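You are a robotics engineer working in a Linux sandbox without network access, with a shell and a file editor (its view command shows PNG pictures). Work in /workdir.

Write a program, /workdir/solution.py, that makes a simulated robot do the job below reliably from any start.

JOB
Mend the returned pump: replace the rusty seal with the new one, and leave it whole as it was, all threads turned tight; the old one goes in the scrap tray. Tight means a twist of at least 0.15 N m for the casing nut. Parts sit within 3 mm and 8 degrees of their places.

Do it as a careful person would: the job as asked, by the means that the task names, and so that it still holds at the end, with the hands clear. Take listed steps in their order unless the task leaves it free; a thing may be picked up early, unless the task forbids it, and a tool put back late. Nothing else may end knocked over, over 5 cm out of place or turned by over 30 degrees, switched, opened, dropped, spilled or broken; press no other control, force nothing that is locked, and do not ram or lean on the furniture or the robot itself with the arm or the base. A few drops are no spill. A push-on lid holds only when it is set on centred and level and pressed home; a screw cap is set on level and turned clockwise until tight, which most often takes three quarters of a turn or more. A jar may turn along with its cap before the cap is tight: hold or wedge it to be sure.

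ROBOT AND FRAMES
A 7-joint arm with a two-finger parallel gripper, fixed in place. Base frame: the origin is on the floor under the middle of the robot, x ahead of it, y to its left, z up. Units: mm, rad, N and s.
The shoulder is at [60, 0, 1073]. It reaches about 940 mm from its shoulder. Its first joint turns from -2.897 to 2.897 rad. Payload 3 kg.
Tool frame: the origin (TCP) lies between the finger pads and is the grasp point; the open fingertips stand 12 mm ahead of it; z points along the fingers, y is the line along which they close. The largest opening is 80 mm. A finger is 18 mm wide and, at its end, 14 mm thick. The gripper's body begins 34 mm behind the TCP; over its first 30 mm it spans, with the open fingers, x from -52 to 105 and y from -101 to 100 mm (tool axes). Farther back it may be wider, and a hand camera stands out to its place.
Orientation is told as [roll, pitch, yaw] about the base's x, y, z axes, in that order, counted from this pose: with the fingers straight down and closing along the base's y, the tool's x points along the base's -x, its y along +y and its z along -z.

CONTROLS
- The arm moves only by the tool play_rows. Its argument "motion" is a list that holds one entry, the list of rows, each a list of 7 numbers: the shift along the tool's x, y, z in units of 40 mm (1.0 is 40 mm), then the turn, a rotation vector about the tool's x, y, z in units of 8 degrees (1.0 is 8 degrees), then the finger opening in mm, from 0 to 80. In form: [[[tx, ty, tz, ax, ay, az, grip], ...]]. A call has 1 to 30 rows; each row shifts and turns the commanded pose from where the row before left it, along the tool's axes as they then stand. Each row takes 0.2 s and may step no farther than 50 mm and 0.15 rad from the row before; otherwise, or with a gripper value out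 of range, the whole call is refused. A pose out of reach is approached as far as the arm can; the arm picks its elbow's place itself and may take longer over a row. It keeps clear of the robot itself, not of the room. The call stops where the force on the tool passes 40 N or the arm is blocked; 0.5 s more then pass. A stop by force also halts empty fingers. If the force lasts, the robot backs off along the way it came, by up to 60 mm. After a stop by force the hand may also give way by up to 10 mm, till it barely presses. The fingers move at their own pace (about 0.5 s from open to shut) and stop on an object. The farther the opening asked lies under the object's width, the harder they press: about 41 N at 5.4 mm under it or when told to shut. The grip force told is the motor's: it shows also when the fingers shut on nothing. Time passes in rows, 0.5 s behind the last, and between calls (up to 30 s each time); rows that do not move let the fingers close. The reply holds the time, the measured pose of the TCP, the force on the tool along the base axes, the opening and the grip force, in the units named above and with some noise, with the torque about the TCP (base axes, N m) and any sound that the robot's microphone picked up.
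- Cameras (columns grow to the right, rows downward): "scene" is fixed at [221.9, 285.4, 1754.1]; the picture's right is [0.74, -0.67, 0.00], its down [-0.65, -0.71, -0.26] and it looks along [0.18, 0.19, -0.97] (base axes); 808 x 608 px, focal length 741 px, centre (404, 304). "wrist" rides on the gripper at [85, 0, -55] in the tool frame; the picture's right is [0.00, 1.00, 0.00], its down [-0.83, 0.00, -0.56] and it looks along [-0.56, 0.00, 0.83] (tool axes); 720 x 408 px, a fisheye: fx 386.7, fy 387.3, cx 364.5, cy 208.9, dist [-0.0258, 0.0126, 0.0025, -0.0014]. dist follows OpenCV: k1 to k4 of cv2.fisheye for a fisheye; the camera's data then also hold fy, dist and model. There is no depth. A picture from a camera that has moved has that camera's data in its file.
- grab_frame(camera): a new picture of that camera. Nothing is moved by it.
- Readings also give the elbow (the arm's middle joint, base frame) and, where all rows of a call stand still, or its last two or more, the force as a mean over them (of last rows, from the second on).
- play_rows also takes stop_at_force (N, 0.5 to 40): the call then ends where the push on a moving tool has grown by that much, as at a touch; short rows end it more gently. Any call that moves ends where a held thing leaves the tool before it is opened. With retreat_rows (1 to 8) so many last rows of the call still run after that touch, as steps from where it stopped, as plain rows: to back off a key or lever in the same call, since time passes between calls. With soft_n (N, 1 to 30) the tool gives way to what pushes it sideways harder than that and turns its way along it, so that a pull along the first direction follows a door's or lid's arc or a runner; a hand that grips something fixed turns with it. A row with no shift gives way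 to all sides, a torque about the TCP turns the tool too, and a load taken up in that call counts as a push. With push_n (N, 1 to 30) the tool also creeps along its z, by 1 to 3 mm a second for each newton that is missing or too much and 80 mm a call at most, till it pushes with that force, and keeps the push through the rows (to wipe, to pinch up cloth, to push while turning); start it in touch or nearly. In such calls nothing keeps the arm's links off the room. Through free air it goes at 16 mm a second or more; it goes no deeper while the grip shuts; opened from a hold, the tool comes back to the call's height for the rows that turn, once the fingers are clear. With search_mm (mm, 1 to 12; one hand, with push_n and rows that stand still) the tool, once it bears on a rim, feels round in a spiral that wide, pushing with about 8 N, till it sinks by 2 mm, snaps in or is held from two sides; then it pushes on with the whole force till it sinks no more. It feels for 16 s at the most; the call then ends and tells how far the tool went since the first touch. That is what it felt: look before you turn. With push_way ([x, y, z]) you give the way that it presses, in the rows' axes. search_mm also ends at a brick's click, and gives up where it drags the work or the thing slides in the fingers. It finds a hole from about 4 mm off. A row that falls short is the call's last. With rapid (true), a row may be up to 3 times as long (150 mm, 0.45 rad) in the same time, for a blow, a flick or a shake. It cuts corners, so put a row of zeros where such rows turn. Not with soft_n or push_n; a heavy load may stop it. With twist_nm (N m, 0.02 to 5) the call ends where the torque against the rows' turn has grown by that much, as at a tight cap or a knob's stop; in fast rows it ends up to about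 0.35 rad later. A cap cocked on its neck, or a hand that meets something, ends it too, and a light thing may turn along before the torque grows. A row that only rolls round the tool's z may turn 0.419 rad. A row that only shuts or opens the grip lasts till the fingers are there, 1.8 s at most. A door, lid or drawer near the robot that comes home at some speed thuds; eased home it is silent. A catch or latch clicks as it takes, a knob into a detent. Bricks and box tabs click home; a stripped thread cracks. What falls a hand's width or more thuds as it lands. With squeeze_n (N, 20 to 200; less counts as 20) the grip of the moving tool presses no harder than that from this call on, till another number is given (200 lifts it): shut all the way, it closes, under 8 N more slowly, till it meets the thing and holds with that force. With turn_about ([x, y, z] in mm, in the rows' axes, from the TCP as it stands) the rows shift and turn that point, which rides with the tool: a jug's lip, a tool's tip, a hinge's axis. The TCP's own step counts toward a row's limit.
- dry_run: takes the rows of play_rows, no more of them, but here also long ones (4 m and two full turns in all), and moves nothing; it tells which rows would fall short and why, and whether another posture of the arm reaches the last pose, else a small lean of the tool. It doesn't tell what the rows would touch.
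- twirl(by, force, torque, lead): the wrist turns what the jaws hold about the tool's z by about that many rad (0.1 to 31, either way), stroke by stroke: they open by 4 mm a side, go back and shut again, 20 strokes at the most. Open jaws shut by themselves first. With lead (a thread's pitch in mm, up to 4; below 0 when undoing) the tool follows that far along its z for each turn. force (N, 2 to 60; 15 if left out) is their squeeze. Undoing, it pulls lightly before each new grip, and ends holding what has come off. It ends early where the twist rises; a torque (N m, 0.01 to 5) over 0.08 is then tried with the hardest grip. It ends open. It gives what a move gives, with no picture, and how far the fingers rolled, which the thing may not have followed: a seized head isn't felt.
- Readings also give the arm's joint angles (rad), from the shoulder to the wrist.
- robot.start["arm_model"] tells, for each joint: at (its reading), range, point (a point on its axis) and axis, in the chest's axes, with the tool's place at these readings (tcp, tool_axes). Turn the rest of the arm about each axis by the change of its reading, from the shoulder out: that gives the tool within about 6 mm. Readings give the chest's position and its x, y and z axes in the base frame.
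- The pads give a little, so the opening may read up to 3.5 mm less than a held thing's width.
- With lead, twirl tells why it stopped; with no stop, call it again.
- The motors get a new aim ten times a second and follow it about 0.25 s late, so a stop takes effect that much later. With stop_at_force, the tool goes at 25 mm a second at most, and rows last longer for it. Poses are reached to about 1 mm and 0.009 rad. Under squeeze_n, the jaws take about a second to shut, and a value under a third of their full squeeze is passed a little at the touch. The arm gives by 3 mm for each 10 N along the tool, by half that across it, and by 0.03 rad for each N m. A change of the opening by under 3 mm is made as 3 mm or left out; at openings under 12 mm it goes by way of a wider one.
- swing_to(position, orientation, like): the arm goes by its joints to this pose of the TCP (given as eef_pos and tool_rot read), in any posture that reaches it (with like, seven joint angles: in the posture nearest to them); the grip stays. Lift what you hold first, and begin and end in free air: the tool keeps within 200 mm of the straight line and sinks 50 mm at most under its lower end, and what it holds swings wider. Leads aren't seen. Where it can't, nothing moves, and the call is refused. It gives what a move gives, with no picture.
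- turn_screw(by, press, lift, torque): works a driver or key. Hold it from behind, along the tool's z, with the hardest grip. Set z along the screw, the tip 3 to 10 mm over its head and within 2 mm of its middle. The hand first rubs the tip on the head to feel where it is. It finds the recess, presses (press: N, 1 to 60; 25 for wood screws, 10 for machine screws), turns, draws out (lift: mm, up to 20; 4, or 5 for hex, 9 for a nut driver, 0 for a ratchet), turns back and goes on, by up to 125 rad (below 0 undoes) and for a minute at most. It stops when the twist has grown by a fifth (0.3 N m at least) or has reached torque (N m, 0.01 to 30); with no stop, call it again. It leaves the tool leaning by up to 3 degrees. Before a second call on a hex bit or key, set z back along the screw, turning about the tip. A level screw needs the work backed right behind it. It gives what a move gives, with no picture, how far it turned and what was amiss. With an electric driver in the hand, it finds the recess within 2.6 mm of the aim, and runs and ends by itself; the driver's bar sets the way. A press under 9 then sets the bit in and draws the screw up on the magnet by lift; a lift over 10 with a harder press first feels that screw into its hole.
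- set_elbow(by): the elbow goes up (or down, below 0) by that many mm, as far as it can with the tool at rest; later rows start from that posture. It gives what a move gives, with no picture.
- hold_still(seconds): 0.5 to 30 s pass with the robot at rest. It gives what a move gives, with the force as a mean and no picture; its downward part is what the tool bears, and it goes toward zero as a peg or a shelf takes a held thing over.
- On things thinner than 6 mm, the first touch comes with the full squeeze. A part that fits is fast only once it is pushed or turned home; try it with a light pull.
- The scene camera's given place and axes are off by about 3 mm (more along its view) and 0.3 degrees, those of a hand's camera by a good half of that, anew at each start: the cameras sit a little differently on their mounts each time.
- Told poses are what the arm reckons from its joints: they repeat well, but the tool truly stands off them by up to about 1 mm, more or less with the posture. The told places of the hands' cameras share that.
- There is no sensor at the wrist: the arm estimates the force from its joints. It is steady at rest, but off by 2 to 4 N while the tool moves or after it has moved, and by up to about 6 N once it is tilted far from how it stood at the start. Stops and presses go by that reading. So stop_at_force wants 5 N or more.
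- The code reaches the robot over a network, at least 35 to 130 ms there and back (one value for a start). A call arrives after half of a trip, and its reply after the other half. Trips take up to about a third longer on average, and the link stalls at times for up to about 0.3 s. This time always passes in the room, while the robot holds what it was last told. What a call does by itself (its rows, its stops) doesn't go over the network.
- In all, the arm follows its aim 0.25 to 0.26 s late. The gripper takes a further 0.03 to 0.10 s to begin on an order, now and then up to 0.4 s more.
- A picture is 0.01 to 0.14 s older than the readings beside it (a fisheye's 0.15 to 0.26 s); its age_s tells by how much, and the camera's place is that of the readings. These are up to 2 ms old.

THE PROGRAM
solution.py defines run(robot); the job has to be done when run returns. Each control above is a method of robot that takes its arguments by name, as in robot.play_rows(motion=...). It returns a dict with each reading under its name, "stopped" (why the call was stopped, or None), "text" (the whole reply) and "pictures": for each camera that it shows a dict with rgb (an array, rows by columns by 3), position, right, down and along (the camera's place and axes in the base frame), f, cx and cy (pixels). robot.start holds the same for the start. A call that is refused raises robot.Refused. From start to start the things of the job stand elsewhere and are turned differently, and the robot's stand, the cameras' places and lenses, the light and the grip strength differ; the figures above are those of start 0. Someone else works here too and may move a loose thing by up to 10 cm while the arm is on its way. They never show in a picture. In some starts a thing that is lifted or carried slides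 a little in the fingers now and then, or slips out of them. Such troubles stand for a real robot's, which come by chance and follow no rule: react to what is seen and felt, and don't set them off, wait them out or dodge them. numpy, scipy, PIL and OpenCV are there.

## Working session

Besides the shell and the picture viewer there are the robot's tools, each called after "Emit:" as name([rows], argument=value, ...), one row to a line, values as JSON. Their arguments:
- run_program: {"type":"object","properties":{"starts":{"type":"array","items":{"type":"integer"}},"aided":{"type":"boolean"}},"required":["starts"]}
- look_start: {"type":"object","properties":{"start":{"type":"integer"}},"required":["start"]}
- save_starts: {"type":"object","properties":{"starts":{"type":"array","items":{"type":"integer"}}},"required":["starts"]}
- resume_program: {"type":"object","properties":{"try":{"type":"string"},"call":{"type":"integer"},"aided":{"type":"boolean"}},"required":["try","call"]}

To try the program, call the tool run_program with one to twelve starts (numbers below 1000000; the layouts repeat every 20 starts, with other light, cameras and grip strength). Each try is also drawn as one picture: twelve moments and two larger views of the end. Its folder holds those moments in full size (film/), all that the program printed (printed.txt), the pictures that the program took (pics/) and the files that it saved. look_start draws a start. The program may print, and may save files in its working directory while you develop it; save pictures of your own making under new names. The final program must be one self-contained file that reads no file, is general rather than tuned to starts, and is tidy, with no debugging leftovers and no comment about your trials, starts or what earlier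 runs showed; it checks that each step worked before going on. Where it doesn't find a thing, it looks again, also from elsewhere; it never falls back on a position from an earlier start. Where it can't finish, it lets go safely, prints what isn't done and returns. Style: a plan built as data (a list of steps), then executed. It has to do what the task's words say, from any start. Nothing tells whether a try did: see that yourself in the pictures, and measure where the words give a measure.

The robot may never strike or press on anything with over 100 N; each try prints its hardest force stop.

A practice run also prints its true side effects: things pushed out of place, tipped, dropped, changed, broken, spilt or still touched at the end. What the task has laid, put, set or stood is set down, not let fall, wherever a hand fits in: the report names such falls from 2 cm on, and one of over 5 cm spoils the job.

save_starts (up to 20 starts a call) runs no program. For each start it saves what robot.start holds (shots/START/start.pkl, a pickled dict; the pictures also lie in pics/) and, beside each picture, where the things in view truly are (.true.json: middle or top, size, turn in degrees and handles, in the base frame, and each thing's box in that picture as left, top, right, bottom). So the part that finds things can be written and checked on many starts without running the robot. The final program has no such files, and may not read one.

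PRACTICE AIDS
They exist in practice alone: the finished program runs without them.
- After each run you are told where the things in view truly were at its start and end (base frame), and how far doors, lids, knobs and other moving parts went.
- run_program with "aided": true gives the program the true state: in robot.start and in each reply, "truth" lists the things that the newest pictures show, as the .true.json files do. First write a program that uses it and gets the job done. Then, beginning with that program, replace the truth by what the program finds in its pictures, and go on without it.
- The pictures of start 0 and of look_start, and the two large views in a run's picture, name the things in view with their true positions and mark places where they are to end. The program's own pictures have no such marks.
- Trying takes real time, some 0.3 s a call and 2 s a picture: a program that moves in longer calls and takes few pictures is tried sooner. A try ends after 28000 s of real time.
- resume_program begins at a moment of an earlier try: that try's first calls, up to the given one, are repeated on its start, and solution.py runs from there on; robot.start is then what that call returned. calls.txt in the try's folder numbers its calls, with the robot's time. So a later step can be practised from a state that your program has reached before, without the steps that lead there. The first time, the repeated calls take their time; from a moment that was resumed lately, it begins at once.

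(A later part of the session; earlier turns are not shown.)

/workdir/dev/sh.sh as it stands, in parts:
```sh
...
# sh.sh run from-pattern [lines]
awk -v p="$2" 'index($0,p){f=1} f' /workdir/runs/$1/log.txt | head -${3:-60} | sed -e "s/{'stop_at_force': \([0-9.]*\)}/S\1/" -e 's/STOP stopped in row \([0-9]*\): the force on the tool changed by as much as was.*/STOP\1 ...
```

Emit:
run_program(starts=[0,1,2,3,4,5,6,7,8,9,10,11], aided=true)

```text
start 0: the program ran to its end; ended at 430 s after 348 calls; force stops 0; side effects: none; picture: runs/027_start0/film.png
truly, at the start (base frame, mm): new seal middle [388.0, 747.0, 747.0], turned 158.0 degrees; casing cover middle [390.0, 475.0, 862.0], turned -45.0 degrees; casing nut middle [416.0, 501.0, 883.0], turned -45.0 degrees; casing nut middle [335.0, 479.0, 883.0], turned -45.0 degrees; casing nut middle [394.0, 420.0, 883.0], turned -45.0 degrees; scrap top [601.0, 403.0, 744.0], turned -45.0 degrees
truly, at the end (base frame, mm): new seal middle [388.0, 747.0, 747.0], turned 158.0 degrees; casing cover middle [390.0, 475.0, 862.0], turned -45.0 degrees; casing nut middle [416.0, 501.0, 883.0], turned -45.0 degrees; casing nut middle [335.0, 479.0, 883.0], turned -45.0 degrees; casing nut middle [394.0, 420.0, 883.0], turned -45.0 degrees; scrap top [601.0, 403.0, 744.0], turned -45.0 degrees; returned pump middle [382.0, 467.0, 818.0], turned -45.0 degrees
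survey: the new seal is nowhere to be seen
survey: the new seal is nowhere to be seen
survey: the new seal is nowhere to be seen
survey: the new seal is nowhere to be seen
survey: the new seal is nowhere to be seen
survey: the new seal is nowhere to be seen
Not done: survey; take_off nut 1; take_off nut 2; take_off nut 3; take_off cover; take_off clip; take_off impeller; scrap rusty seal; fit_on_shaft new seal; fit_on_shaft impeller; fit_on_shaft clip; fit_cover cover; screw_on nut 1; screw_on nut 2; screw_on nut 3; withdraw

start 1: the program ran to its end; ended at 903 s after 475 calls; force stops 0; side effects: none; picture: runs/027_start1/film.png
truly, at the start (base frame, mm): new seal middle [269.0, 499.0, 747.0], turned 99.0 degrees; casing cover middle [390.0, 404.0, 862.0], turned -45.0 degrees; casing nut middle [416.0, 430.0, 883.0], turned -45.0 degrees; casing nut middle [335.0, 409.0, 883.0], turned -45.0 degrees; casing nut middle [394.0, 350.0, 883.0], turned -45.0 degrees; scrap top [601.0, 333.0, 744.0], turned -45.0 degrees; returned pump middle [382.0, 396.0, 818.0], turned -45.0 degrees; scrap tray middle [601.0, 333.0, 754.0], turned -45.0 degrees
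truly, at the end (base frame, mm): casing cover middle [391.0, 405.0, 862.0], turned -46.0 degrees; casing nut middle [417.0, 430.0, 883.0], turned 109.0 degrees; casing nut middle [336.0, 410.0, 883.0], turned -180.0 degrees; casing nut middle [394.0, 350.0, 883.0], turned -141.0 degrees; rusty seal middle [602.0, 333.0, 751.0], turned -119.0 degrees; scrap top [601.0, 333.0, 744.0], turned -45.0 degrees; returned pump middle [382.0, 396.0, 818.0], turned -46.0 degrees; seal change leaflet middle [525.0, 672.0, 873.0], turned -50.0 degrees; scrap tray middle [601.0, 333.0, 754.0], turned -45.0 degrees
The pump has its new seal and is closed tight.

start 2: the program ran to its end; ended at 951 s after 507 calls; force stops 0; side effects: none; picture: runs/027_start2/film.png
truly, at the start (base frame, mm): new seal middle [411.0, 421.0, 747.0], turned 11.0 degrees; casing cover middle [531.0, 404.0, 862.0], turned -45.0 degrees; casing nut middle [557.0, 430.0, 883.0], turned -45.0 degrees; casing nut middle [477.0, 409.0, 883.0], turned -45.0 degrees; casing nut middle [536.0, 350.0, 883.0], turned -45.0 degrees; scrap top [608.0, 299.0, 744.0], turned -127.0 degrees; returned pump middle [523.0, 396.0, 818.0], turned -45.0 degrees
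truly, at the end (base frame, mm): casing cover middle [532.0, 404.0, 862.0], turned -46.0 degrees; casing nut middle [559.0, 430.0, 883.0], turned 64.0 degrees; casing nut middle [478.0, 410.0, 883.0], turned 151.0 degrees; casing nut middle [535.0, 350.0, 883.0], turned -104.0 degrees; rusty seal middle [612.0, 304.0, 751.0], turned 29.0 degrees; scrap top [608.0, 299.0, 744.0], turned -127.0 degrees; returned pump middle [524.0, 396.0, 818.0], turned -46.0 degrees; scrap tray middle [608.0, 299.0, 754.0], turned -127.0 degrees; seal change leaflet middle [701.0, 693.0, 873.0], turned -29.0 degrees
The pump has its new seal and is closed tight.

start 3: the program ran to its end; ended at 1039 s after 565 calls; force stops 0; side effects: none; picture: runs/027_start3/film.png
truly, at the start (base frame, mm): new seal middle [326.0, 398.0, 747.0], turned 131.0 degrees; casing cover middle [461.0, 404.0, 862.0], turned -45.0 degrees; casing nut middle [486.0, 430.0, 883.0], turned -45.0 degrees; casing nut middle [406.0, 409.0, 883.0], turned -45.0 degrees; casing nut middle [465.0, 350.0, 883.0], turned -45.0 degrees; scrap top [672.0, 333.0, 744.0], turned -45.0 degrees; returned pump middle [452.0, 396.0, 818.0], turned -45.0 degrees
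truly, at the end (base frame, mm): casing cover middle [460.0, 405.0, 862.0], turned -46.0 degrees; casing nut middle [486.0, 430.0, 883.0], turned 148.0 degrees; casing nut middle [406.0, 410.0, 883.0], turned -164.0 degrees; casing nut middle [464.0, 350.0, 883.0], turned -103.0 degrees; rusty seal middle [673.0, 333.0, 751.0], turned -121.0 degrees; scrap top [672.0, 333.0, 744.0], turned -45.0 degrees; returned pump middle [452.0, 397.0, 818.0], turned -46.0 degrees; scrap tray middle [672.0, 333.0, 754.0], turned -45.0 degrees; seal change leaflet middle [625.0, 721.0, 873.0], turned -37.0 degrees
fit_on_shaft new seal: the jaws shut to 0.0 mm instead of 25 mm
The pump has its new seal and is closed tight.

start 4: the program ran to its end; ended at 940 s after 501 calls; force stops 0; side effects: none; picture: runs/027_start4/film.png
truly, at the start (base frame, mm): new seal middle [332.0, 614.0, 747.0], turned -94.0 degrees; casing cover middle [390.0, 475.0, 862.0], turned -45.0 degrees; casing nut middle [416.0, 501.0, 883.0], turned -45.0 degrees; casing nut middle [335.0, 479.0, 883.0], turned -45.0 degrees; casing nut middle [394.0, 420.0, 883.0], turned -45.0 degrees; scrap top [601.0, 403.0, 744.0], turned -45.0 degrees; returned pump middle [382.0, 467.0, 818.0], turned -45.0 degrees; scrap tray middle [601.0, 403.0, 754.0], turned -45.0 degrees
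truly, at the end (base frame, mm): casing cover middle [389.0, 475.0, 862.0], turned -47.0 degrees; casing nut middle [416.0, 500.0, 883.0], turned 115.0 degrees; casing nut middle [335.0, 481.0, 883.0], turned 159.0 degrees; casing nut middle [392.0, 420.0, 883.0], turned -160.0 degrees; rusty seal middle [602.0, 403.0, 751.0], turned -113.0 degrees; scrap top [601.0, 403.0, 744.0], turned -45.0 degrees; returned pump middle [381.0, 467.0, 818.0], turned -47.0 degrees; scrap tray middle [601.0, 403.0, 754.0], turned -45.0 degrees
The pump has its new seal and is closed tight.

start 5: the program ran to its end; ended at 1623 s after 960 calls; force stops 0; side effects: none; picture: runs/027_start5/film.png
truly, at the start (base frame, mm): new seal middle [423.0, 470.0, 747.0], turned 40.0 degrees; casing cover middle [531.0, 404.0, 862.0], turned -45.0 degrees; casing nut middle [557.0, 430.0, 883.0], turned -45.0 degrees; casing nut middle [477.0, 408.0, 883.0], turned -45.0 degrees; casing nut middle [536.0, 350.0, 883.0], turned -45.0 degrees; scrap top [742.0, 332.0, 744.0], turned -45.0 degrees; returned pump middle [523.0, 396.0, 818.0], turned -45.0 degrees
truly, at the end (base frame, mm): casing cover middle [532.0, 405.0, 862.0], turned -46.0 degrees; casing nut middle [558.0, 430.0, 883.0], turned 78.0 degrees; casing nut middle [478.0, 410.0, 883.0], turned 165.0 degrees; casing nut middle [536.0, 350.0, 883.0], turned -106.0 degrees; rusty seal middle [734.0, 324.0, 751.0], turned -109.0 degrees; scrap top [742.0, 332.0, 744.0], turned -45.0 degrees; returned pump middle [524.0, 397.0, 818.0], turned -46.0 degrees; seal change leaflet middle [588.0, 661.0, 873.0], turned -51.0 degrees; scrap tray middle [742.0, 332.0, 754.0], turned -45.0 degrees
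take_off nut 3: the part slipped out of the fingers
take_off impeller: the part slipped out of the fingers
screw_on nut 3: the nut 3 cannot be set upright
screw_on nut 3: the nut 3 cannot be set upright
The pump has its new seal and is closed tight.

start 6: the program ran to its end; ended at 942 s after 517 calls; force stops 0; side effects: none; picture: runs/027_start6/film.png
truly, at the start (base frame, mm): new seal middle [748.0, -130.0, 747.0], turned 151.0 degrees; casing cover middle [561.0, -40.0, 862.0], turned -90.0 degrees; casing nut middle [598.0, -40.0, 883.0], turned -90.0 degrees; casing nut middle [526.0, 2.0, 883.0], turned -90.0 degrees; casing nut middle [526.0, -82.0, 883.0], turned -90.0 degrees; scrap top [660.0, -240.0, 744.0], turned -90.0 degrees; returned pump middle [550.0, -40.0, 818.0], turned -90.0 degrees; scrap tray middle [660.0, -240.0, 754.0], turned -90.0 degrees
truly, at the end (base frame, mm): casing cover middle [562.0, -40.0, 862.0], turned -91.0 degrees; casing nut middle [599.0, -41.0, 883.0], turned 113.0 degrees; casing nut middle [527.0, 2.0, 883.0], turned 127.0 degrees; casing nut middle [526.0, -81.0, 883.0], turned 116.0 degrees; rusty seal middle [660.0, -240.0, 751.0], turned -172.0 degrees; scrap top [660.0, -240.0, 744.0], turned -90.0 degrees; returned pump middle [551.0, -40.0, 818.0], turned -91.0 degrees; scrap tray middle [660.0, -240.0, 754.0], turned -90.0 degrees
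The pump has its new seal and is closed tight.

start 7: the program ran to its end; ended at 1004 s after 565 calls; force stops 0; side effects: none; picture: runs/027_start7/film.png
truly, at the start (base frame, mm): new seal middle [278.0, 444.0, 747.0], turned 109.0 degrees; casing cover middle [390.0, 475.0, 862.0], turned -45.0 degrees; casing nut middle [416.0, 501.0, 883.0], turned -45.0 degrees; casing nut middle [335.0, 479.0, 883.0], turned -45.0 degrees; casing nut middle [394.0, 420.0, 883.0], turned -45.0 degrees; scrap top [601.0, 403.0, 744.0], turned -45.0 degrees; returned pump middle [382.0, 467.0, 818.0], turned -45.0 degrees; scrap tray middle [601.0, 403.0, 754.0], turned -45.0 degrees
truly, at the end (base frame, mm): casing cover middle [390.0, 475.0, 862.0], turned -47.0 degrees; casing nut middle [416.0, 500.0, 883.0], turned 126.0 degrees; casing nut middle [335.0, 481.0, 883.0], turned 144.0 degrees; casing nut middle [392.0, 421.0, 883.0], turned 153.0 degrees; rusty seal middle [603.0, 405.0, 751.0], turned -113.0 degrees; scrap top [601.0, 403.0, 744.0], turned -45.0 degrees; returned pump middle [381.0, 467.0, 818.0], turned -47.0 degrees; scrap tray middle [601.0, 403.0, 754.0], turned -45.0 degrees; seal change leaflet middle [626.0, 721.0, 873.0], turned -54.0 degrees
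The pump has its new seal and is closed tight.

start 8: the program ran to its end; ended at 1045 s after 586 calls; force stops 0; side effects: none; picture: runs/027_start8/film.png
truly, at the start (base frame, mm): new seal middle [569.0, 249.0, 747.0], turned -62.0 degrees; casing cover middle [496.0, 369.0, 862.0], turned -45.0 degrees; casing nut middle [522.0, 395.0, 883.0], turned -45.0 degrees; casing nut middle [441.0, 373.0, 883.0], turned -45.0 degrees; casing nut middle [500.0, 314.0, 883.0], turned -45.0 degrees; scrap top [572.0, 503.0, 744.0], turned -18.0 degrees; returned pump middle [488.0, 361.0, 818.0], turned -45.0 degrees
truly, at the end (base frame, mm): casing cover middle [496.0, 369.0, 862.0], turned -45.0 degrees; casing nut middle [522.0, 395.0, 883.0], turned 77.0 degrees; casing nut middle [442.0, 374.0, 883.0], turned -144.0 degrees; casing nut middle [500.0, 315.0, 883.0], turned -135.0 degrees; rusty seal middle [574.0, 504.0, 751.0], turned 75.0 degrees; scrap top [572.0, 503.0, 744.0], turned -18.0 degrees; returned pump middle [488.0, 361.0, 818.0], turned -45.0 degrees; scrap tray middle [572.0, 503.0, 754.0], turned -18.0 degrees; seal change leaflet middle [701.0, 674.0, 873.0], turned -49.0 degrees
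take_off nut 3: the part slipped out of the fingers
take_off cover: the part slipped out of the fingers
screw_on nut 3: the part slipped out of the fingers
The pump has its new seal and is closed tight.

start 9: the program ran to its end; ended at 1152 s after 631 calls; force stops 0; side effects: none; picture: runs/027_start9/film.png
truly, at the start (base frame, mm): new seal middle [345.0, 616.0, 747.0], turned -43.0 degrees; casing cover middle [390.0, 404.0, 862.0], turned -45.0 degrees; casing nut middle [416.0, 430.0, 883.0], turned -45.0 degrees; casing nut middle [335.0, 409.0, 883.0], turned -45.0 degrees; casing nut middle [394.0, 350.0, 883.0], turned -45.0 degrees; scrap top [601.0, 333.0, 744.0], turned -45.0 degrees
truly, at the end (base frame, mm): casing cover middle [389.0, 404.0, 862.0], turned -48.0 degrees; casing nut middle [416.0, 428.0, 883.0], turned -33.0 degrees; casing nut middle [335.0, 410.0, 883.0], turned -173.0 degrees; casing nut middle [391.0, 349.0, 883.0], turned 51.0 degrees; rusty seal middle [602.0, 333.0, 751.0], turned 63.0 degrees; scrap top [601.0, 333.0, 744.0], turned -45.0 degrees; returned pump middle [381.0, 396.0, 818.0], turned -48.0 degrees; scrap tray middle [601.0, 333.0, 754.0], turned -45.0 degrees; seal change leaflet middle [636.0, 682.0, 873.0], turned -47.0 degrees
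screw_on nut 1: the jaws shut to 0.0 mm instead of 22 mm
screw_on nut 1: the part slipped out of the fingers
screw_on nut 3: the part slipped out of the fingers
The pump has its new seal and is closed tight.

start 10: the program ran to its end; ended at 608 s after 323 calls; force stops 0; side effects: rp worn is still touched; picture: runs/027_start10/film.png
truly, at the start (base frame, mm): new seal middle [441.0, 515.0, 747.0], turned -131.0 degrees; casing cover middle [567.0, 440.0, 862.0], turned -45.0 degrees; casing nut middle [592.0, 466.0, 883.0], turned -45.0 degrees; casing nut middle [512.0, 444.0, 883.0], turned -45.0 degrees; casing nut middle [571.0, 385.0, 883.0], turned -45.0 degrees; scrap top [778.0, 368.0, 744.0], turned -45.0 degrees
truly, at the end (base frame, mm): new seal middle [441.0, 515.0, 747.0], turned -131.0 degrees; vaned impeller middle [354.0, 516.0, 745.0], turned -42.0 degrees; casing cover middle [746.0, 200.0, 772.0], turned -44.0 degrees; impeller clip middle [486.0, 563.0, 746.0], turned -87.0 degrees; casing nut middle [606.0, 287.0, 747.0], turned 89.0 degrees; casing nut middle [667.0, 324.0, 747.0], turned 114.0 degrees; casing nut middle [403.0, 444.0, 747.0], turned -59.0 degrees; rusty seal middle [675.0, 315.0, 1058.0], turned -155.0 degrees; scrap top [778.0, 368.0, 744.0], turned -45.0 degrees; returned pump middle [558.0, 431.0, 818.0], turned -45.0 degrees; scrap tray middle [778.0, 368.0, 754.0], turned -45.0 degrees
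scrap rusty seal: there is no room to put the rusty seal down
scrap rusty seal: there is no room to put the rusty seal down
scrap rusty seal: there is no room to put the rusty seal down
scrap rusty seal: there is no room to put the rusty seal down
scrap rusty seal: there is no room to put the rusty seal down
scrap rusty seal: there is no room to put the rusty seal down
Not done: scrap rusty seal; fit_on_shaft new seal; fit_on_shaft impeller; fit_on_shaft clip; fit_cover cover; screw_on nut 1; screw_on nut 2; screw_on nut 3; withdraw

start 11: the program ran to its end; ended at 978 s after 524 calls; force stops 0; side effects: none; picture: runs/027_start11/film.png
truly, at the start (base frame, mm): new seal middle [405.0, 229.0, 747.0], turned -159.0 degrees; casing cover middle [355.0, 369.0, 862.0], turned -45.0 degrees; casing nut middle [380.0, 395.0, 883.0], turned -45.0 degrees; casing nut middle [300.0, 373.0, 883.0], turned -45.0 degrees; casing nut middle [359.0, 314.0, 883.0], turned -45.0 degrees; scrap top [566.0, 297.0, 744.0], turned -45.0 degrees; returned pump middle [346.0, 361.0, 818.0], turned -45.0 degrees; scrap tray middle [566.0, 297.0, 754.0], turned -45.0 degrees
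truly, at the end (base frame, mm): casing cover middle [354.0, 369.0, 862.0], turned -45.0 degrees; casing nut middle [380.0, 395.0, 883.0], turned 104.0 degrees; casing nut middle [300.0, 374.0, 883.0], turned -24.0 degrees; casing nut middle [359.0, 315.0, 883.0], turned -152.0 degrees; rusty seal middle [566.0, 298.0, 751.0], turned -118.0 degrees; scrap top [566.0, 297.0, 744.0], turned -45.0 degrees; returned pump middle [346.0, 361.0, 818.0], turned -45.0 degrees; seal change leaflet middle [394.0, 652.0, 873.0], turned -34.0 degrees; scrap tray middle [566.0, 297.0, 754.0], turned -45.0 degrees
screw_on nut 1: the nut 1 has shifted in the fingers
The pump has its new seal and is closed tight.
```

```bash
cd /workdir && cat dev/util.py; grep -v '^  #' runs/027_start0/log.txt | sed -e 's/ returned pump:[^ ]*//' | cut -c1-170 | head -30; ls runs/027_start0/pics | head -50 | tr '\n' ' '
```

```text
import pickle, glob, sys, os
def load_src(names):
    g={'__name__':'sol'}
    import types
    m=types.ModuleType('sol'); sys.modules['sol']=m
    src=''.join(open(f).read() for f in sorted(glob.glob('/workdir/dev/src/*.py')) if os.path.basename(f)[0] in names)
    exec(compile(src,'sol','exec'), m.__dict__)
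    return m
import numpy as np, cv2
def shot(S, f, mount=np.zeros(6)):
    d=pickle.load(open(f,'rb'))
    wrist=d['pic'].get('model')=='fisheye'
    s=S.Shot(d['pic'], mount, S.Pose(d['p'],d['R']) if wrist else None, d.get('grip',80)); s.truth=d.get('truth'); s.name=f
    return s
def overlay(S, s, items, zoom=3, pad=15, box=None):
    L=[S.Outline(s,m,p) for m,p in items]
    px=np.concatenate([l.pixels for l in L])
    if box is None:
        lo=np.maximum(px.min(0)-pad,0).astype(int); hi=np.minimum(px.max(0)+pad,s.rgb.shape[1::-1]).astype(int)
    else: lo,hi=np.array(box[:2]),np.array(box[2:])
    im=s.picture['rgb'][lo[1]:hi[1],lo[0]:hi[0],::-1]
    if zoom>20: zoom=zoom/max(im.shape[:2])
    im=cv2.resize(im,None,fx=zoom,fy=zoom,interpolation=cv2.INTER_CUBIC)
    for q in px:
        x,y=(q-lo+0.5)*zoom-0.5; cv2.circle(im,(int(round(x*8)),int(round(y*8))),7,(255,0,255),-1,cv2.LINE_AA,3)
    return im
def sheet(ims, cols, out, labels=None):
    h=max(i.shape[0] for i in ims); w=max(i.shape[1] for i in ims); rows=(len(ims)+cols-1)//cols
    W=np.zeros((rows*h,cols*w,3),np.uint8)
    for k,i in enumerate(ims):
        W[k//cols*h:k//cols*h+i.shape[0],k%cols*w:k%cols*w+i.shape[1]]=i
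        if labels: cv2.putText(W,labels[k],(k%cols*w+4,k//cols*h+14),0,0.45,(255,255,255),1)
    cv2.imwrite(out,W)
def tr(truth,name): return [t for t in truth if t['name']==name]
def dims(S, cases, model, reach=3):
    """cases: list of (shot,pose). prints radial / height corrections for each edge of the model"""
    from dataclasses import replace
    groups={}
    for i,d in enumerate(model):
        for e in ('rim','sides','base'):
            if getattr(d,e) is not None: groups.setdefault((d.radius,d.foot,d.top,e,round(np.hypot(d.x,d.y))),[]).append(i)
    for (r,f,t,e,off),idx in groups.items():
        m=_unseen(model)
        for i in idx: m[i]=replace(m[i],**{e:getattr(model[i],e)})
        A=[];B=[];W=[]
        for s,p in cases:
            try: l=S.Outline(s,m,p)
            except ValueError: continue
            if not len(l.points): continue
            mis,w=l.seek(reach)
            C=np.array([[model[i].x,model[i].y,0] for i in idx]); d=l.points[:,None]-C; d[...,2]=0
            k=np.abs(np.linalg.norm(d,axis=2)-r).argmin(1); out=d[np.arange(len(k)),k]/r
            J=[np.sum((s.project(p.carry(l.points+0.01*v))-l.pixels)*l.normals,1)/0.01 for v in (out,S.UP)]
            A.append(np.array(J).T);B.append(mis);W.append(w)
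        if not A: continue
        A,B,W=map(np.concatenate,(A,B,W)); x=np.zeros(2)
        for tol in (3,1.5,1,1,1):
            w=W/(1+((B-A@x)/tol)**2); x=np.linalg.solve(A.T@(w[:,None]*A)+np.eye(2)*1,A.T@(w*B))
        res=B-A@x
        print(f'  r={r} z={f}..{t} off={off} {e:5s} n={len(B)} dr={x[0]:+.2f} dz={x[1]:+.2f} w={W.mean():.2f} in1px={np.mean(W*(np.abs(res)<1))/W.mean():.2f} mad={np.median(np.abs(res)):.2f}')
def true_pose(S,t,yaw=None):
    return S.Pose(np.array([*t['centre'][:2],t['foot_top_z'][0]],float), S.spin(np.radians(t['yaw']+90)))
def run_shots(S, run, pick=None):
    """shots of a run, keyed by harness call number"""
    meta=pickle.load(open(f'/workdir/runs/{run}/meta.pkl','rb'))
    files=[f for f in sorted(glob.glob(f'/workdir/runs/{run}/pics/*.png'), key=lambda f:int(os.path.basename(f).split('_')[0])) if not os.path.basename(f).startswith('000')]
    files=files[len(files)-len(meta['shots']):] if len(files)>=len(meta['shots']) else files
    out={}
    for d,f in zip(meta['shots'],files):
        if pick is not None and d['n'] not in pick: continue
        pic=dict(d['meta'],rgb=cv2.imread(f)[...,::-1].copy())
        s=S.Shot(pic,d['mount'],S.Pose(d['p'],d['R']),d['grip']) if d['camera']=='wrist' else S.Shot(pic)
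        s.d=d; s.file=f; s.n=d['n']; s.truth=d['truth']; out[d['n']]=s
    return out, meta

def _unseen(model):
    from dataclasses import replace
    return [replace(d, rim=None, sides=None, base=None) for d in model]
STEP ('survey',) call 0 real 0
  FIT survey pics[15, 18, 21, 24, 27, 3, 6, 9, 12] p[382.99,466.28,739.96] d[-0.38,-0.74,-0.04] yaw44.86 tilt0.0 met0.62 [0.1329,-0.6847,-0.0893,0.0034,-0.0065,-0.0048]
  FIT lying_pose pics[] p[375.95,749.62,739.96] d[0.0,0.0,0.0] yaw0.00 tilt0.0 met0.00 
  FIT lying_pose pics[] p[368.95,749.62,752.46] d[0.0,0.0,0.0] yaw90.00 tilt90.0 met0.00 
  FIT lying_pose pics[] p[369.19,747.81,752.46] d[0.0,0.0,0.0] yaw105.00 tilt90.0 met0.00 
  FIT lying_pose pics[] p[369.89,746.12,752.46] d[0.0,0.0,0.0] yaw120.00 tilt90.0 met0.00 
  FIT lying_pose pics[] p[375.95,749.62,753.96] d[0.0,0.0,0.0] yaw180.00 tilt180.0 met0.00 
 <identify=0.00 new seal lost  | new seal:[388,747,747]/y158/t0
  FIT lying_pose pics[] p[390.62,746.7,739.96] d[0.0,0.0,0.0] yaw0.00 tilt0.0 met0.00 
  FIT lying_pose pics[] p[383.62,746.7,752.46] d[0.0,0.0,0.0] yaw90.00 tilt90.0 met0.00 
  FIT lying_pose pics[] p[383.86,744.89,752.46] d[0.0,0.0,0.0] yaw105.00 tilt90.0 met0.00 
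  FIT lying_pose pics[] p[384.56,743.2,752.46] d[0.0,0.0,0.0] yaw120.00 tilt90.0 met0.00 
  FIT lying_pose pics[] p[390.62,746.7,753.96] d[0.0,0.0,0.0] yaw180.00 tilt180.0 met0.00 
 <identify=0.00 new seal lost  | new seal:[388,747,747]/y158/t0
PRINT survey: the new seal is nowhere to be seen
  FIT survey pics[73, 76, 79, 82, 85, 61, 64, 67, 70] p[383.01,466.33,740.24] d[-0.19,0.07,0.24] yaw44.94 tilt0.0 met0.63 [0.029,-0.4569,-0.2368,0.0026,-0.0072,-0.0033]
  FIT lying_pose pics[] p[375.73,749.5,740.24] d[0.0,0.0,0.0] yaw0.00 tilt0.0 met0.00 
  FIT lying_pose pics[] p[368.73,749.5,752.74] d[0.0,0.0,0.0] yaw90.00 tilt90.0 met0.00 
  FIT lying_pose pics[] p[368.97,747.69,752.74] d[0.0,0.0,0.0] yaw105.00 tilt90.0 met0.00 
  FIT lying_pose pics[] p[369.67,746.0,752.74] d[0.0,0.0,0.0] yaw120.00 tilt90.0 met0.00 
  FIT lying_pose pics[] p[375.73,749.5,754.24] d[0.0,0.0,0.0] yaw180.00 tilt180.0 met0.00 
 <identify=0.00 new seal lost  | new seal:[388,747,747]/y158/t0
  FIT lying_pose pics[] p[390.62,746.11,740.24] d[0.0,0.0,0.0] yaw0.00 tilt0.0 met0.00 
  FIT lying_pose pics[] p[383.62,746.11,752.74] d[0.0,0.0,0.0] yaw90.00 tilt90.0 met0.00 
  FIT lying_pose pics[] p[383.86,744.3,752.74] d[0.0,0.0,0.0] yaw105.00 tilt90.0 met0.00 
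  FIT lying_pose pics[] p[384.56,742.61,752.74] d[0.0,0.0,0.0] yaw120.00 tilt90.0 met0.00 
  FIT lying_pose pics[] p[390.62,746.11,754.24] d[0.0,0.0,0.0] yaw180.00 tilt180.0 met0.00 
 <identify=0.00 new seal lost  | new seal:[388,747,747]/y158/t0
PRINT survey: the new seal is nowhere to be seen
  FIT survey pics[131, 134, 137, 140, 143, 119, 122, 125, 128] p[383.02,466.27,740.43] d[0.05,-0.13,0.43] yaw44.97 tilt0.0 met0.61 [0.0924,-0.2368,-0.5815,0.0017,-0.0061,
000_scene.json 000_scene.png 000_wrist.json 000_wrist.png 003_wrist.json 003_wrist.png 007_wrist.json 007_wrist.png 010_wrist.json 010_wrist.png 014_wrist.json 014_wrist.png 018_wrist.json 018_wrist.png 021_wrist.json 021_wrist.png 025_wrist.json 025_wrist.png 029_wrist.json 029_wrist.png 032_wrist.json 032_wrist.png 037_wrist.json 037_wrist.png 040_scene.json 040_scene.png 043_wrist.json 043_wrist.png 045_scene.json 045_scene.png 048_wrist.json 048_wrist.png 051_scene.json 051_scene.png 054_wrist.json 054_wrist.png 056_scene.json 056_scene.png 060_wrist.json 060_wrist.png 062_scene.json 062_scene.png 065_wrist.json 065_wrist.png 067_scene.json 067_scene.png 070_wrist.json 070_wrist.png 074_wrist.json 074_wrist.png 
```

```bash
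cd /workdir && grep -v '^  #' runs/027_start5/log.txt | grep -v 'FIT' | sed -e 's/ returned pump:[^ ]*//' -e 's/casing nut://g' | cut -c1-170 | awk '/take_off., .nut 3/{f=1} f' | head -130
```

```text
STEP ('take_off', 'nut 3') call 126 real 271
 <height_on_pump=-0.01 nut 3 pump  | [571,253,747]/y25/t0 [631,288,747]/y115/t0 [536,350,883]/y-44/t0
 <take nut 3 hand [-0.47,-0.43,14.02] tilt0.0 | [571,253,747]/y25/t0 [631,288,747]/y115/t0 [536,350,892]/y169/t0
PRINT take_off nut 3: the part slipped out of the fingers
 <height_on_pump nut 3 lost [534.48,350.55,926.18] tilt0.1 | [571,253,747]/y25/t0 [631,288,747]/y115/t0 [662,277,751]/y-51/t90
 <identify=1.00 nut 3 bench [656.53,273.21,751.08] tilt89.3 | [571,253,747]/y25/t0 [631,288,747]/y115/t0 [662,277,751]/y-51/t90
STEP ('take_off', 'cover') call 169 real 364
 <take cover hand [0.26,-0.23,60.61] tilt0.2 | casing cover:[532,404,862]/y-44/t0
 <release cover bench [342.52,599.97,740.28] tilt0.1 | casing cover:[351,608,772]/y-44/t0
STEP ('take_off', 'clip') call 187 real 380
 <take clip hand [-0.2,0.14,13.02] tilt0.1 | impeller clip:[523,396,862]/y-44/t0
 <release clip bench [367.1,396.41,739.58] tilt0.2 | impeller clip:[367,396,746]/y-149/t0
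STEP ('take_off', 'impeller') call 205 real 398
 <take impeller hand [-0.04,-0.13,13.62] tilt0.2 | vaned impeller:[523,396,851]/y-44/t0
PRINT take_off impeller: the part slipped out of the fingers
 <height_on_pump=12.49 impeller lost [523.2,396.22,895.78] tilt0.1 | vaned impeller:[523,396,863]/y-41/t0
 <take impeller hand [0.33,0.07,13.32] tilt0.2 | vaned impeller:[523,396,862]/y-40/t0
 <release impeller bench [619.41,180.61,738.98] tilt0.4 | vaned impeller:[619,181,745]/y-40/t0
STEP ('scrap', 'rusty seal') call 238 real 424
 <take rusty seal hand [-0.03,-0.04,18.12] tilt0.2 | rusty seal:[523,396,838]/y-44/t0
 <release rusty seal bench [733.7,323.9,743.98] tilt0.2 | rusty seal:[734,324,751]/y-109/t0
STEP ('fit_on_shaft', 'new seal') call 264 real 449
 <examine=1.00 new seal bench [422.51,469.96,740.03] tilt0.8 | new seal:[423,470,747]/y40/t0
 <take new seal hand [1.39,-0.39,14.69] tilt11.5 | new seal:[423,470,747]/y40/t0
 <release new seal bench [379.42,455.79,741.13] tilt1.2 | new seal:[379,456,747]/y162/t0
 <examine=1.00 new seal bench [379.17,456.15,740.16] tilt0.0 | new seal:[379,456,747]/y162/t0
 <take new seal hand [-0.03,-0.05,13.14] tilt0.1 | new seal:[380,456,747]/y162/t0
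 <measure_held new seal hand [-0.17,-0.06,13.05] tilt0.1 | new seal:[523,396,915]/y162/t0
 <line_up new seal hand [-0.17,-0.06,13.05] tilt0.1 | new seal:[523,396,915]/y162/t0
 <release new seal pump [523.43,396.39,834.95] tilt0.0 | new seal:[524,396,842]/y162/t0
 <press_home=-0.28 new seal pump [523.43,396.39,834.95] tilt0.0 | new seal:[524,396,838]/y162/t0
STEP ('fit_on_shaft', 'impeller') call 321 real 503
 <examine=1.00 impeller bench [619.28,180.5,740.29] tilt0.0 | vaned impeller:[619,181,745]/y-40/t0
 <take impeller hand [-0.14,-0.27,13.81] tilt0.2 | vaned impeller:[619,180,746]/y-40/t0
 <measure_held impeller hand [0.2,-0.01,13.59] tilt0.2 | vaned impeller:[523,396,913]/y-40/t0
 <line_up impeller hand [0.2,-0.01,13.59] tilt0.2 | vaned impeller:[523,396,913]/y-40/t0
 <release impeller pump [523.34,395.8,845.41] tilt0.1 | vaned impeller:[523,396,851]/y-41/t0
 <press_home=0.22 impeller pump [523.34,395.8,845.41] tilt0.1 | vaned impeller:[524,396,850]/y-41/t0
STEP ('fit_on_shaft', 'clip') call 356 real 541
 <examine=1.00 clip bench [366.98,396.29,740.03] tilt0.0 | impeller clip:[367,396,746]/y-149/t0
 <take clip hand [0.0,0.72,13.87] tilt0.1 | impeller clip:[367,396,746]/y-149/t1
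 <measure_held clip hand [-0.47,-0.06,13.8] tilt0.1 | impeller clip:[524,397,914]/y-44/t1
 <line_up clip hand [-0.47,-0.06,13.8] tilt0.1 | impeller clip:[524,397,914]/y-44/t1
 <release clip pump [523.17,396.51,856.3] tilt0.2 | impeller clip:[524,396,862]/y-45/t0
 <press_home=1.02 clip pump [523.17,396.51,856.3] tilt0.2 | impeller clip:[524,396,862]/y-45/t0
STEP ('fit_cover', 'cover') call 396 real 595
 <examine=1.00 cover bench [342.5,600.24,739.89] tilt0.0 | casing cover:[351,608,772]/y-44/t0
 <take cover hand [0.58,0.22,60.61] tilt0.2 | casing cover:[351,608,772]/y-44/t0
 <measure_held cover hand [0.8,-0.28,60.33] tilt0.2 | casing cover:[531,404,910]/y-43/t0
 <line_up cover hand [0.8,-0.28,60.33] tilt0.2 | casing cover:[531,404,910]/y-43/t0
 <release cover pump [523.92,396.2,830.57] tilt0.2 | casing cover:[532,405,862]/y-44/t0
 <height_on_pump=-0.36 cover pump [523.92,396.2,830.57] tilt0.2 | casing cover:[532,405,862]/y-44/t0
STEP ('screw_on', 'nut 1') call 428 real 631
 <examine=1.00 nut 1 bench [570.98,253.33,739.96] tilt0.0 | [571,253,747]/y25/t0 [631,288,747]/y115/t0 [662,277,751]/y-51/t90
 <take nut 1 hand [-0.21,-0.46,14.14] tilt0.0 | [571,253,747]/y26/t1 [631,288,747]/y115/t0 [662,277,751]/y-51/t90
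 <measure_held nut 1 hand [-0.25,-0.01,13.98] tilt0.0 | [558,431,923]/y138/t1 [631,288,747]/y115/t0 [662,277,751]/y-51/t90
 <line_up nut 1 hand [-0.25,-0.01,13.98] tilt0.0 | [558,431,923]/y138/t1 [631,288,747]/y115/t0 [662,277,751]/y-51/t90
 <release nut 1 pump [556.61,431.19,882.42] tilt0.1 | [557,431,889]/y141/t0 [631,288,747]/y115/t0 [662,277,751]/y-51/t90
 <height_on_pump=0.50 nut 1 pump [556.61,431.19,882.42] tilt0.1 | [558,431,883]/y79/t0 [631,288,747]/y115/t0 [662,277,751]/y-51/t90
STEP ('screw_on', 'nut 2') call 468 real 765
 <examine=1.00 nut 2 bench [630.82,287.77,739.99] tilt0.0 | [558,431,883]/y79/t0 [631,288,747]/y115/t0 [662,277,751]/y-51/t90
 <take nut 2 hand [-0.63,0.26,14.81] tilt0.1 | [558,431,883]/y79/t0 [631,288,747]/y115/t0 [662,277,751]/y-51/t90
 <measure_held nut 2 hand [-0.87,0.41,14.73] tilt0.1 | [558,431,883]/y79/t0 [477,409,923]/y167/t0 [662,277,751]/y-51/t90
 <line_up nut 2 hand [-0.87,0.41,14.73] tilt0.1 | [558,431,883]/y79/t0 [477,409,923]/y167/t0 [662,277,751]/y-51/t90
 <release nut 2 pump [477.37,408.44,881.87] tilt0.1 | [558,431,883]/y79/t0 [478,409,889]/y168/t0 [662,277,751]/y-51/t90
 <height_on_pump=0.37 nut 2 pump [477.37,408.44,881.87] tilt0.1 | [558,430,883]/y78/t0 [477,410,883]/y165/t0 [662,277,751]/y-51/t90
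STEP ('screw_on', 'nut 3') call 508 real 901
 <take nut 3 hand [5.11,0.56,5.55] tilt118.0 | [558,430,883]/y78/t0 [477,410,883]/y165/t0 [663,277,751]/y-51/t90
 <release nut 3 bench [372.14,444.54,750.98] tilt89.5 | [558,430,883]/y78/t0 [477,410,883]/y165/t0 [378,438,751]/y-96/t90
 <identify=1.00 nut 3 bench [371.15,437.48,750.86] tilt90.4 | [558,430,883]/y78/t0 [477,410,883]/y165/t0 [378,437,751]/y-96/t90
 <take nut 3 hand [-5.05,-0.1,5.05] tilt121.8 | [558,430,883]/y78/t0 [477,410,883]/y165/t0 [378,437,751]/y-96/t90
 <release nut 3 bench [372.55,444.78,750.76] tilt90.3 | [558,430,883]/y78/t0 [477,410,883]/y165/t0 [380,445,751]/y-96/t90
 <identify=1.00 nut 3 bench [372.62,445.56,751.16] tilt90.6 | [558,430,883]/y78/t0 [477,410,883]/y165/t0 [380,445,751]/y-96/t90
 <take nut 3 hand [-4.09,0.13,4.58] tilt130.8 | [558,430,883]/y78/t0 [477,410,883]/y165/t0 [380,445,751]/y-96/t90
 <release nut 3 bench [373.56,448.29,751.16] tilt90.8 | [558,430,883]/y78/t0 [477,410,883]/y165/t0 [380,445,751]/y-126/t90
 <identify=1.00 nut 3 bench [374.32,449.17,751.11] tilt89.5 | [558,430,883]/y78/t0 [477,410,883]/y165/t0 [380,445,751]/y-126/t90
 <take nut 3 hand [-3.34,-0.05,3.3] tilt137.9 | [558,430,883]/y78/t0 [477,410,883]/y165/t0 [380,445,751]/y-126/t90
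 <release nut 3 bench [374.4,450.0,751.01] tilt89.1 | [558,430,883]/y78/t0 [477,410,883]/y165/t0 [375,441,751]/y-141/t90
 <identify=1.00 nut 3 bench [368.97,445.23,751.1] tilt90.9 | [558,430,883]/y78/t0 [477,410,883]/y165/t0 [374,440,751]/y-142/t90
 <take nut 3 hand [-3.73,-0.18,3.78] tilt139.4 | [558,430,883]/y78/t0 [477,410,883]/y165/t0 [373,440,751]/y-141/t90
 <release nut 3 bench [374.37,449.83,750.9] tilt90.9 | [558,430,883]/y78/t0 [477,410,883]/y165/t0 [379,444,751]/y-141/t90
 <identify=1.00 nut 3 bench [374.04,449.56,750.83] tilt89.7 | [558,430,883]/y78/t0 [477,410,883]/y165/t0 [379,444,751]/y-141/t90
 <take nut 3 hand [-3.48,-0.07,3.26] tilt138.1 | [558,430,883]/y78/t0 [477,410,883]/y165/t0 [378,444,751]/y-141/t90
PRINT screw_on nut 3: the nut 3 cannot be set upright
 <release nut 3 bench [375.05,449.33,750.73] tilt89.4 | [558,430,883]/y78/t0 [477,410,883]/y165/t0 [380,444,751]/y-142/t90
 <identify=1.00 nut 3 bench [375.21,449.4,750.62] tilt90.1 | [558,430,883]/y78/t0 [477,410,883]/y165/t0 [380,444,751]/y-142/t90
 <take nut 3 hand [-4.21,-0.67,3.21] tilt138.9 | [558,430,883]/y78/t0 [477,410,883]/y165/t0 [379,444,751]/y-142/t90
 <release nut 3 bench [374.59,449.79,750.62] tilt90.2 | [558,430,883]/y78/t0 [477,410,883]/y165/t0 [379,444,751]/y-142/t90
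 <identify=1.00 nut 3 bench [374.36,449.29,750.55] tilt90.2 | [558,430,883]/y78/t0 [477,410,883]/y165/t0 [379,444,751]/y-142/t90
 <take nut 3 hand [-3.9,-0.4,3.52] tilt138.9 | [558,430,883]/y78/t0 [477,410,883]/y165/t0 [379,444,751]/y-142/t90
 <release nut 3 bench [374.56,450.89,750.55] tilt90.2 | [558,430,883]/y78/t0 [477,410,883]/y165/t0 [379,445,751]/y-142/t90
 <identify=1.00 nut 3 bench [374.09,450.25,750.95] tilt90.3 | [558,430,883]/y78/t0 [477,410,883]/y165/t0 [379,445,751]/y-142/t90
 <take nut 3 hand [-3.74,0.21,4.15] tilt138.8 | [558,430,883]/y78/t0 [477,410,883]/y165/t0 [379,445,751]/y-142/t90
 <release nut 3 bench [374.05,449.66,750.65] tilt90.0 | [558,430,883]/y78/t0 [477,410,883]/y165/t0 [379,445,751]/y-142/t90
 <identify=1.00 nut 3 bench [374.11,450.07,750.81] tilt90.0 | [558,430,883]/y78/t0 [477,410,883]/y165/t0 [379,445,751]/y-142/t90
 <take nut 3 hand [-3.8,-0.11,3.84] tilt138.7 | [558,430,883]/y78/t0 [477,410,883]/y165/t0 [378,445,751]/y-142/t90
 <release nut 3 bench [374.21,449.97,750.71] tilt90.0 | [558,430,883]/y78/t0 [477,410,883]/y165/t0 [378,445,751]/y-142/t90
 <identify=1.00 nut 3 bench [373.87,450.1,750.61] tilt90.2 | [558,430,883]/y78/t0 [477,410,883]/y165/t0 [378,445,751]/y-142/t90
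 <take nut 3 hand [-4.26,0.27,3.46] tilt139.0 | [558,430,883]/y78/t0 [477,410,883]/y165/t0 [378,445,751]/y-142/t90
 <release nut 3 bench [375.17,449.81,750.51] tilt90.3 | [558,430,883]/y78/t0 [477,410,883]/y165/t0 [380,445,751]/y-142/t90
 <identify=0.00 nut 3 lost [375.17,449.81,750.51] tilt90.3 | [558,430,883]/y78/t0 [477,410,883]/y165/t0 [380,445,751]/y-142/t90
 <identify=0.00 nut 3 lost [375.17,449.81,750.51] tilt90.3 | [558,430,883]/y78/t0 [477,410,883]/y165/t0 [380,445,751]/y-142/t90
 <identify=1.00 nut 3 bench [328.51,499.48,753.64] tilt179.8 | [558,430,883]/y78/t0 [477,410,883]/y165/t0 [380,445,751]/y-142/t90
PRINT screw_on nut 3: the nut 3 cannot be set upright
 <take nut 3 hand [-1.89,-0.14,4.17] tilt151.5 | [558,430,883]/y78/t0 [477,410,883]/y165/t0 [329,500,747]/y-78/t180
 <release nut 3 bench [377.36,450.81,753.22] tilt99.9 | [558,430,883]/y78/t0 [477,410,883]/y165/t0 [373,445,751]/y-167/t90
 <identify=1.00 nut 3 bench [370.72,451.47,751.1] tilt90.4 | [558,430,883]/y78/t0 [477,410,883]/y165/t0 [373,445,751]/y-167/t90
 <take nut 3 hand [-8.94,-0.02,7.7] tilt90.4 | [558,430,883]/y78/t0 [477,410,883]/y165/t0 [373,445,751]/y-166/t90
 <release nut 3 bench [378.12,447.23,762.2] tilt24.4 | [558,430,883]/y78/t0 [477,410,883]/y165/t0 [379,449,747]/y156/t0
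 <identify=1.00 nut 3 bench [378.5,449.22,740.04] tilt0.8 | [558,430,883]/y78/t0 [477,410,883]/y165/t0 [379,449,747]/y156/t0
 <examine=1.00 nut 3 bench [378.45,449.13,739.88] tilt0.8 | [558,430,883]/y78/t0 [477,410,883]/y165/t0 [379,449,747]/y156/t0
 <take nut 3 hand [-0.12,-0.21,14.22] tilt0.5 | [558,430,883]/y78/t0 [477,410,883]/y165/t0 [379,449,747]/y156/t0
 <measure_held nut 3 hand [-1.23,-0.09,14.17] tilt0.5 | [558,430,883]/y78/t0 [477,410,883]/y165/t0 [536,350,923]/y-91/t0
 <line_up nut 3 hand [-1.23,-0.09,14.17] tilt0.5 | [558,430,883]/y78/t0 [477,410,883]/y165/t0 [536,350,923]/y-91/t0
 <release nut 3 pump [534.44,349.82,882.02] tilt0.2 | [558,430,883]/y78/t0 [478,410,883]/y165/t0 [536,350,889]/y-93/t0
 <height_on_pump=-0.04 nut 3 pump [534.44,349.82,882.02] tilt0.2 | [558,430,883]/y78/t0 [478,410,883]/y165/t0 [536,350,883]/y-106/t0
STEP ('withdraw',) call 959 real 1445
PRINT The pump has its new seal and is closed tight.
END 960 real 1445 new seal:[524,397,838]/y160/t0 casing cover:[532,405,862]/y-46/t0 [558,430,883]/y78/t0 [478,410,883]/y165/t0 [536,350,883]/y-106/t0 rusty seal:[734,324,
```

```bash
cd /workdir && for s in 8 9 3 11; do echo == $s; grep -v '^  #' runs/027_start$s/log.txt | grep -v 'FIT' | sed -e 's/ returned pump:[^ ]*//' -e 's/casing nut://g' | cut -c1-150 | grep -B1 -A4 PRINT | head -42; done
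```

```text
== 8
 <take nut 3 hand [0.06,-0.17,13.88] tilt0.2 | [344,409,747]/y-83/t0 [439,504,747]/y-90/t0 [500,315,892]/y161/t0
PRINT take_off nut 3: the part slipped out of the fingers
 <identify=1.00 nut 3 bench [388.01,499.91,754.63] tilt179.4 | [344,409,747]/y-83/t0 [439,504,747]/y-90/t0 [388,499,747]/y31/t180
STEP ('take_off', 'cover') call 141 real 290
 <take cover hand [0.13,0.17,60.78] tilt0.0 | casing cover:[495,369,862]/y-45/t0
PRINT take_off cover: the part slipped out of the fingers
 <identify=1.00 cover bench [679.52,346.92,741.31] tilt0.3 | casing cover:[687,355,772]/y-45/t0
STEP ('take_off', 'clip') call 170 real 319
 <take clip hand [-0.3,-0.32,13.87] tilt0.2 | impeller clip:[487,361,862]/y-45/t0
 <release clip bench [488.52,205.53,741.33] tilt0.3 | impeller clip:[488,205,746]/y-60/t0
--
 <take nut 3 hand [-3.88,0.48,3.42] tilt137.8 | [522,395,883]/y76/t0 [442,374,883]/y-145/t0 [438,505,751]/y-90/t90
PRINT screw_on nut 3: the part slipped out of the fingers
 <identify=1.00 nut 3 bench [419.55,511.88,741.25] tilt1.0 | [522,395,883]/y76/t0 [442,374,883]/y-145/t0 [419,511,747]/y117/t0
 <examine=1.00 nut 3 bench [419.62,511.8,741.13] tilt1.0 | [522,395,883]/y76/t0 [442,374,883]/y-145/t0 [419,511,747]/y117/t0
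 <take nut 3 hand [0.07,-0.01,13.77] tilt0.8 | [522,395,883]/y76/t0 [442,374,883]/y-145/t0 [419,511,747]/y117/t0
 <measure_held nut 3 hand [-0.63,0.02,13.92] tilt0.7 | [522,395,883]/y76/t0 [442,374,883]/y-145/t0 [500,315,923]/y-145/t1
--
STEP ('withdraw',) call 585 real 997
PRINT The pump has its new seal and is closed tight.
END 586 real 997 new seal:[488,361,838]/y-46/t0 casing cover:[496,369,862]/y-45/t0 [522,395,883]/y77/t0 [442,374,883]/y-144/t0 [500,315,883]/y-135/t0 
== 9
 <take nut 1 lost [237.52,444.1,740.68] tilt0.0 | [200,515,747]/y-96/t0 [525,444,747]/y114/t0 [334,541,747]/y-176/t0
PRINT screw_on nut 1: the jaws shut to 0.0 mm instead of 22 mm
 <identify=1.00 nut 1 bench [199.48,514.96,740.46] tilt1.4 | [200,515,747]/y-96/t0 [525,444,747]/y114/t0 [334,541,747]/y-176/t0
 <examine=1.00 nut 1 bench [199.96,514.97,740.33] tilt1.4 | [200,515,747]/y-96/t0 [525,444,747]/y114/t0 [334,541,747]/y-176/t0
 <take nut 1 hand [0.4,0.57,14.67] tilt1.4 | [200,515,747]/y-96/t0 [525,444,747]/y114/t0 [334,541,747]/y-176/t0
 <line_up nut 1 hand [0.4,0.57,14.67] tilt1.4 | [200,514,747]/y-91/t0 [525,444,747]/y114/t0 [334,541,747]/y-176/t0
PRINT screw_on nut 1: the part slipped out of the fingers
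 <identify=1.00 nut 1 bench [200.41,514.45,740.87] tilt1.1 | [200,514,747]/y-91/t0 [525,444,747]/y114/t0 [334,541,747]/y-176/t0
 <examine=1.00 nut 1 bench [200.68,514.43,740.65] tilt1.1 | [200,514,747]/y-91/t0 [525,444,747]/y114/t0 [334,541,747]/y-176/t0
 <take nut 1 hand [-0.17,0.27,14.05] tilt0.9 | [201,514,747]/y-91/t0 [525,444,747]/y114/t0 [334,541,747]/y-176/t0
 <measure_held nut 1 hand [-0.98,0.07,14.09] tilt0.9 | [415,432,924]/y32/t1 [525,444,747]/y114/t0 [334,541,747]/y-176/t0
--
 <line_up nut 3 hand [-0.17,-0.3,13.86] tilt0.1 | [416,431,883]/y-30/t0 [336,410,883]/y-171/t0 [311,555,752]/y-86/t146
PRINT screw_on nut 3: the part slipped out of the fingers
 <identify=1.00 nut 3 bench [306.2,558.61,753.6] tilt179.4 | [416,431,883]/y-30/t0 [336,410,883]/y-171/t0 [306,559,747]/y-81/t180
 <take nut 3 hand [-2.07,0.01,3.87] tilt151.0 | [416,431,883]/y-30/t0 [336,410,883]/y-171/t0 [306,559,747]/y-81/t180
 <release nut 3 bench [425.22,545.25,754.57] tilt99.4 | [416,431,883]/y-30/t0 [336,410,883]/y-171/t0 [430,542,751]/y44/t90
 <identify=1.00 nut 3 bench [425.68,546.56,751.95] tilt90.6 | [416,431,883]/y-30/t0 [336,410,883]/y-171/t0 [430,542,751]/y44/t90
--
STEP ('withdraw',) call 630 real 1060
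PRINT The pump has its new seal and is closed tight.
END 631 real 1060 new seal:[381,396,838]/y-46/t0 casing cover:[389,404,862]/y-48/t0 [416,428,883]/y-33/t0 [335,410,883]/y-173/t0 [391,349,883]/y51/t0 
== 3
 <take new seal lost [326.27,397.95,740.52] tilt0.6 | new seal:[284,437,747]/y131/t0
PRINT fit_on_shaft new seal: the jaws shut to 0.0 mm instead of 25 mm
 <identify=1.00 new seal bench [284.52,436.84,740.4] tilt0.3 | new seal:[284,437,747]/y131/t0
 <examine=1.00 new seal bench [284.61,436.81,740.46] tilt0.3 | new seal:[284,437,747]/y131/t0
 <take new seal hand [3.44,-0.29,15.92] tilt19.5 | new seal:[284,437,747]/y131/t0
 <release new seal bench [464.75,575.59,740.67] tilt0.6 | new seal:[465,576,747]/y26/t0
--
STEP ('withdraw',) call 564 real 1034
PRINT The pump has its new seal and is closed tight.
END 565 real 1034 new seal:[452,397,838]/y24/t0 casing cover:[460,405,862]/y-46/t0 [486,430,883]/y148/t0 [406,410,883]/y-164/t0 [464,350,883]/y-103/t0
== 11
 <line_up nut 1 hand [-0.29,-0.12,14.35] tilt0.1 | [380,394,920]/y155/t1 [239,468,747]/y-89/t0 [479,229,747]/y156/t0
PRINT screw_on nut 1: the nut 1 has shifted in the fingers
 <release nut 1 bench [394.58,216.9,742.55] tilt0.2 | [395,216,747]/y65/t0 [239,468,747]/y-89/t0 [479,229,747]/y156/t0
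 <examine=1.00 nut 1 bench [394.92,216.91,740.07] tilt0.0 | [395,216,747]/y65/t0 [239,468,747]/y-89/t0 [479,229,747]/y156/t0
 <take nut 1 hand [-0.13,-0.05,14.23] tilt0.3 | [395,216,747]/y65/t0 [239,468,747]/y-89/t0 [479,229,747]/y156/t0
 <measure_held nut 1 hand [-0.22,0.02,14.22] tilt0.3 | [380,394,923]/y-171/t0 [239,468,747]/y-89/t0 [479,229,747]/y156/t0
--
STEP ('withdraw',) call 523 real 983
PRINT The pump has its new seal and is closed tight.
END 524 real 983 new seal:[347,362,838]/y146/t0 casing cover:[354,369,862]/y-45/t0 [380,395,883]/y104/t0 [300,374,883]/y-24/t0 [359,315,883]/y-152/t0 
```

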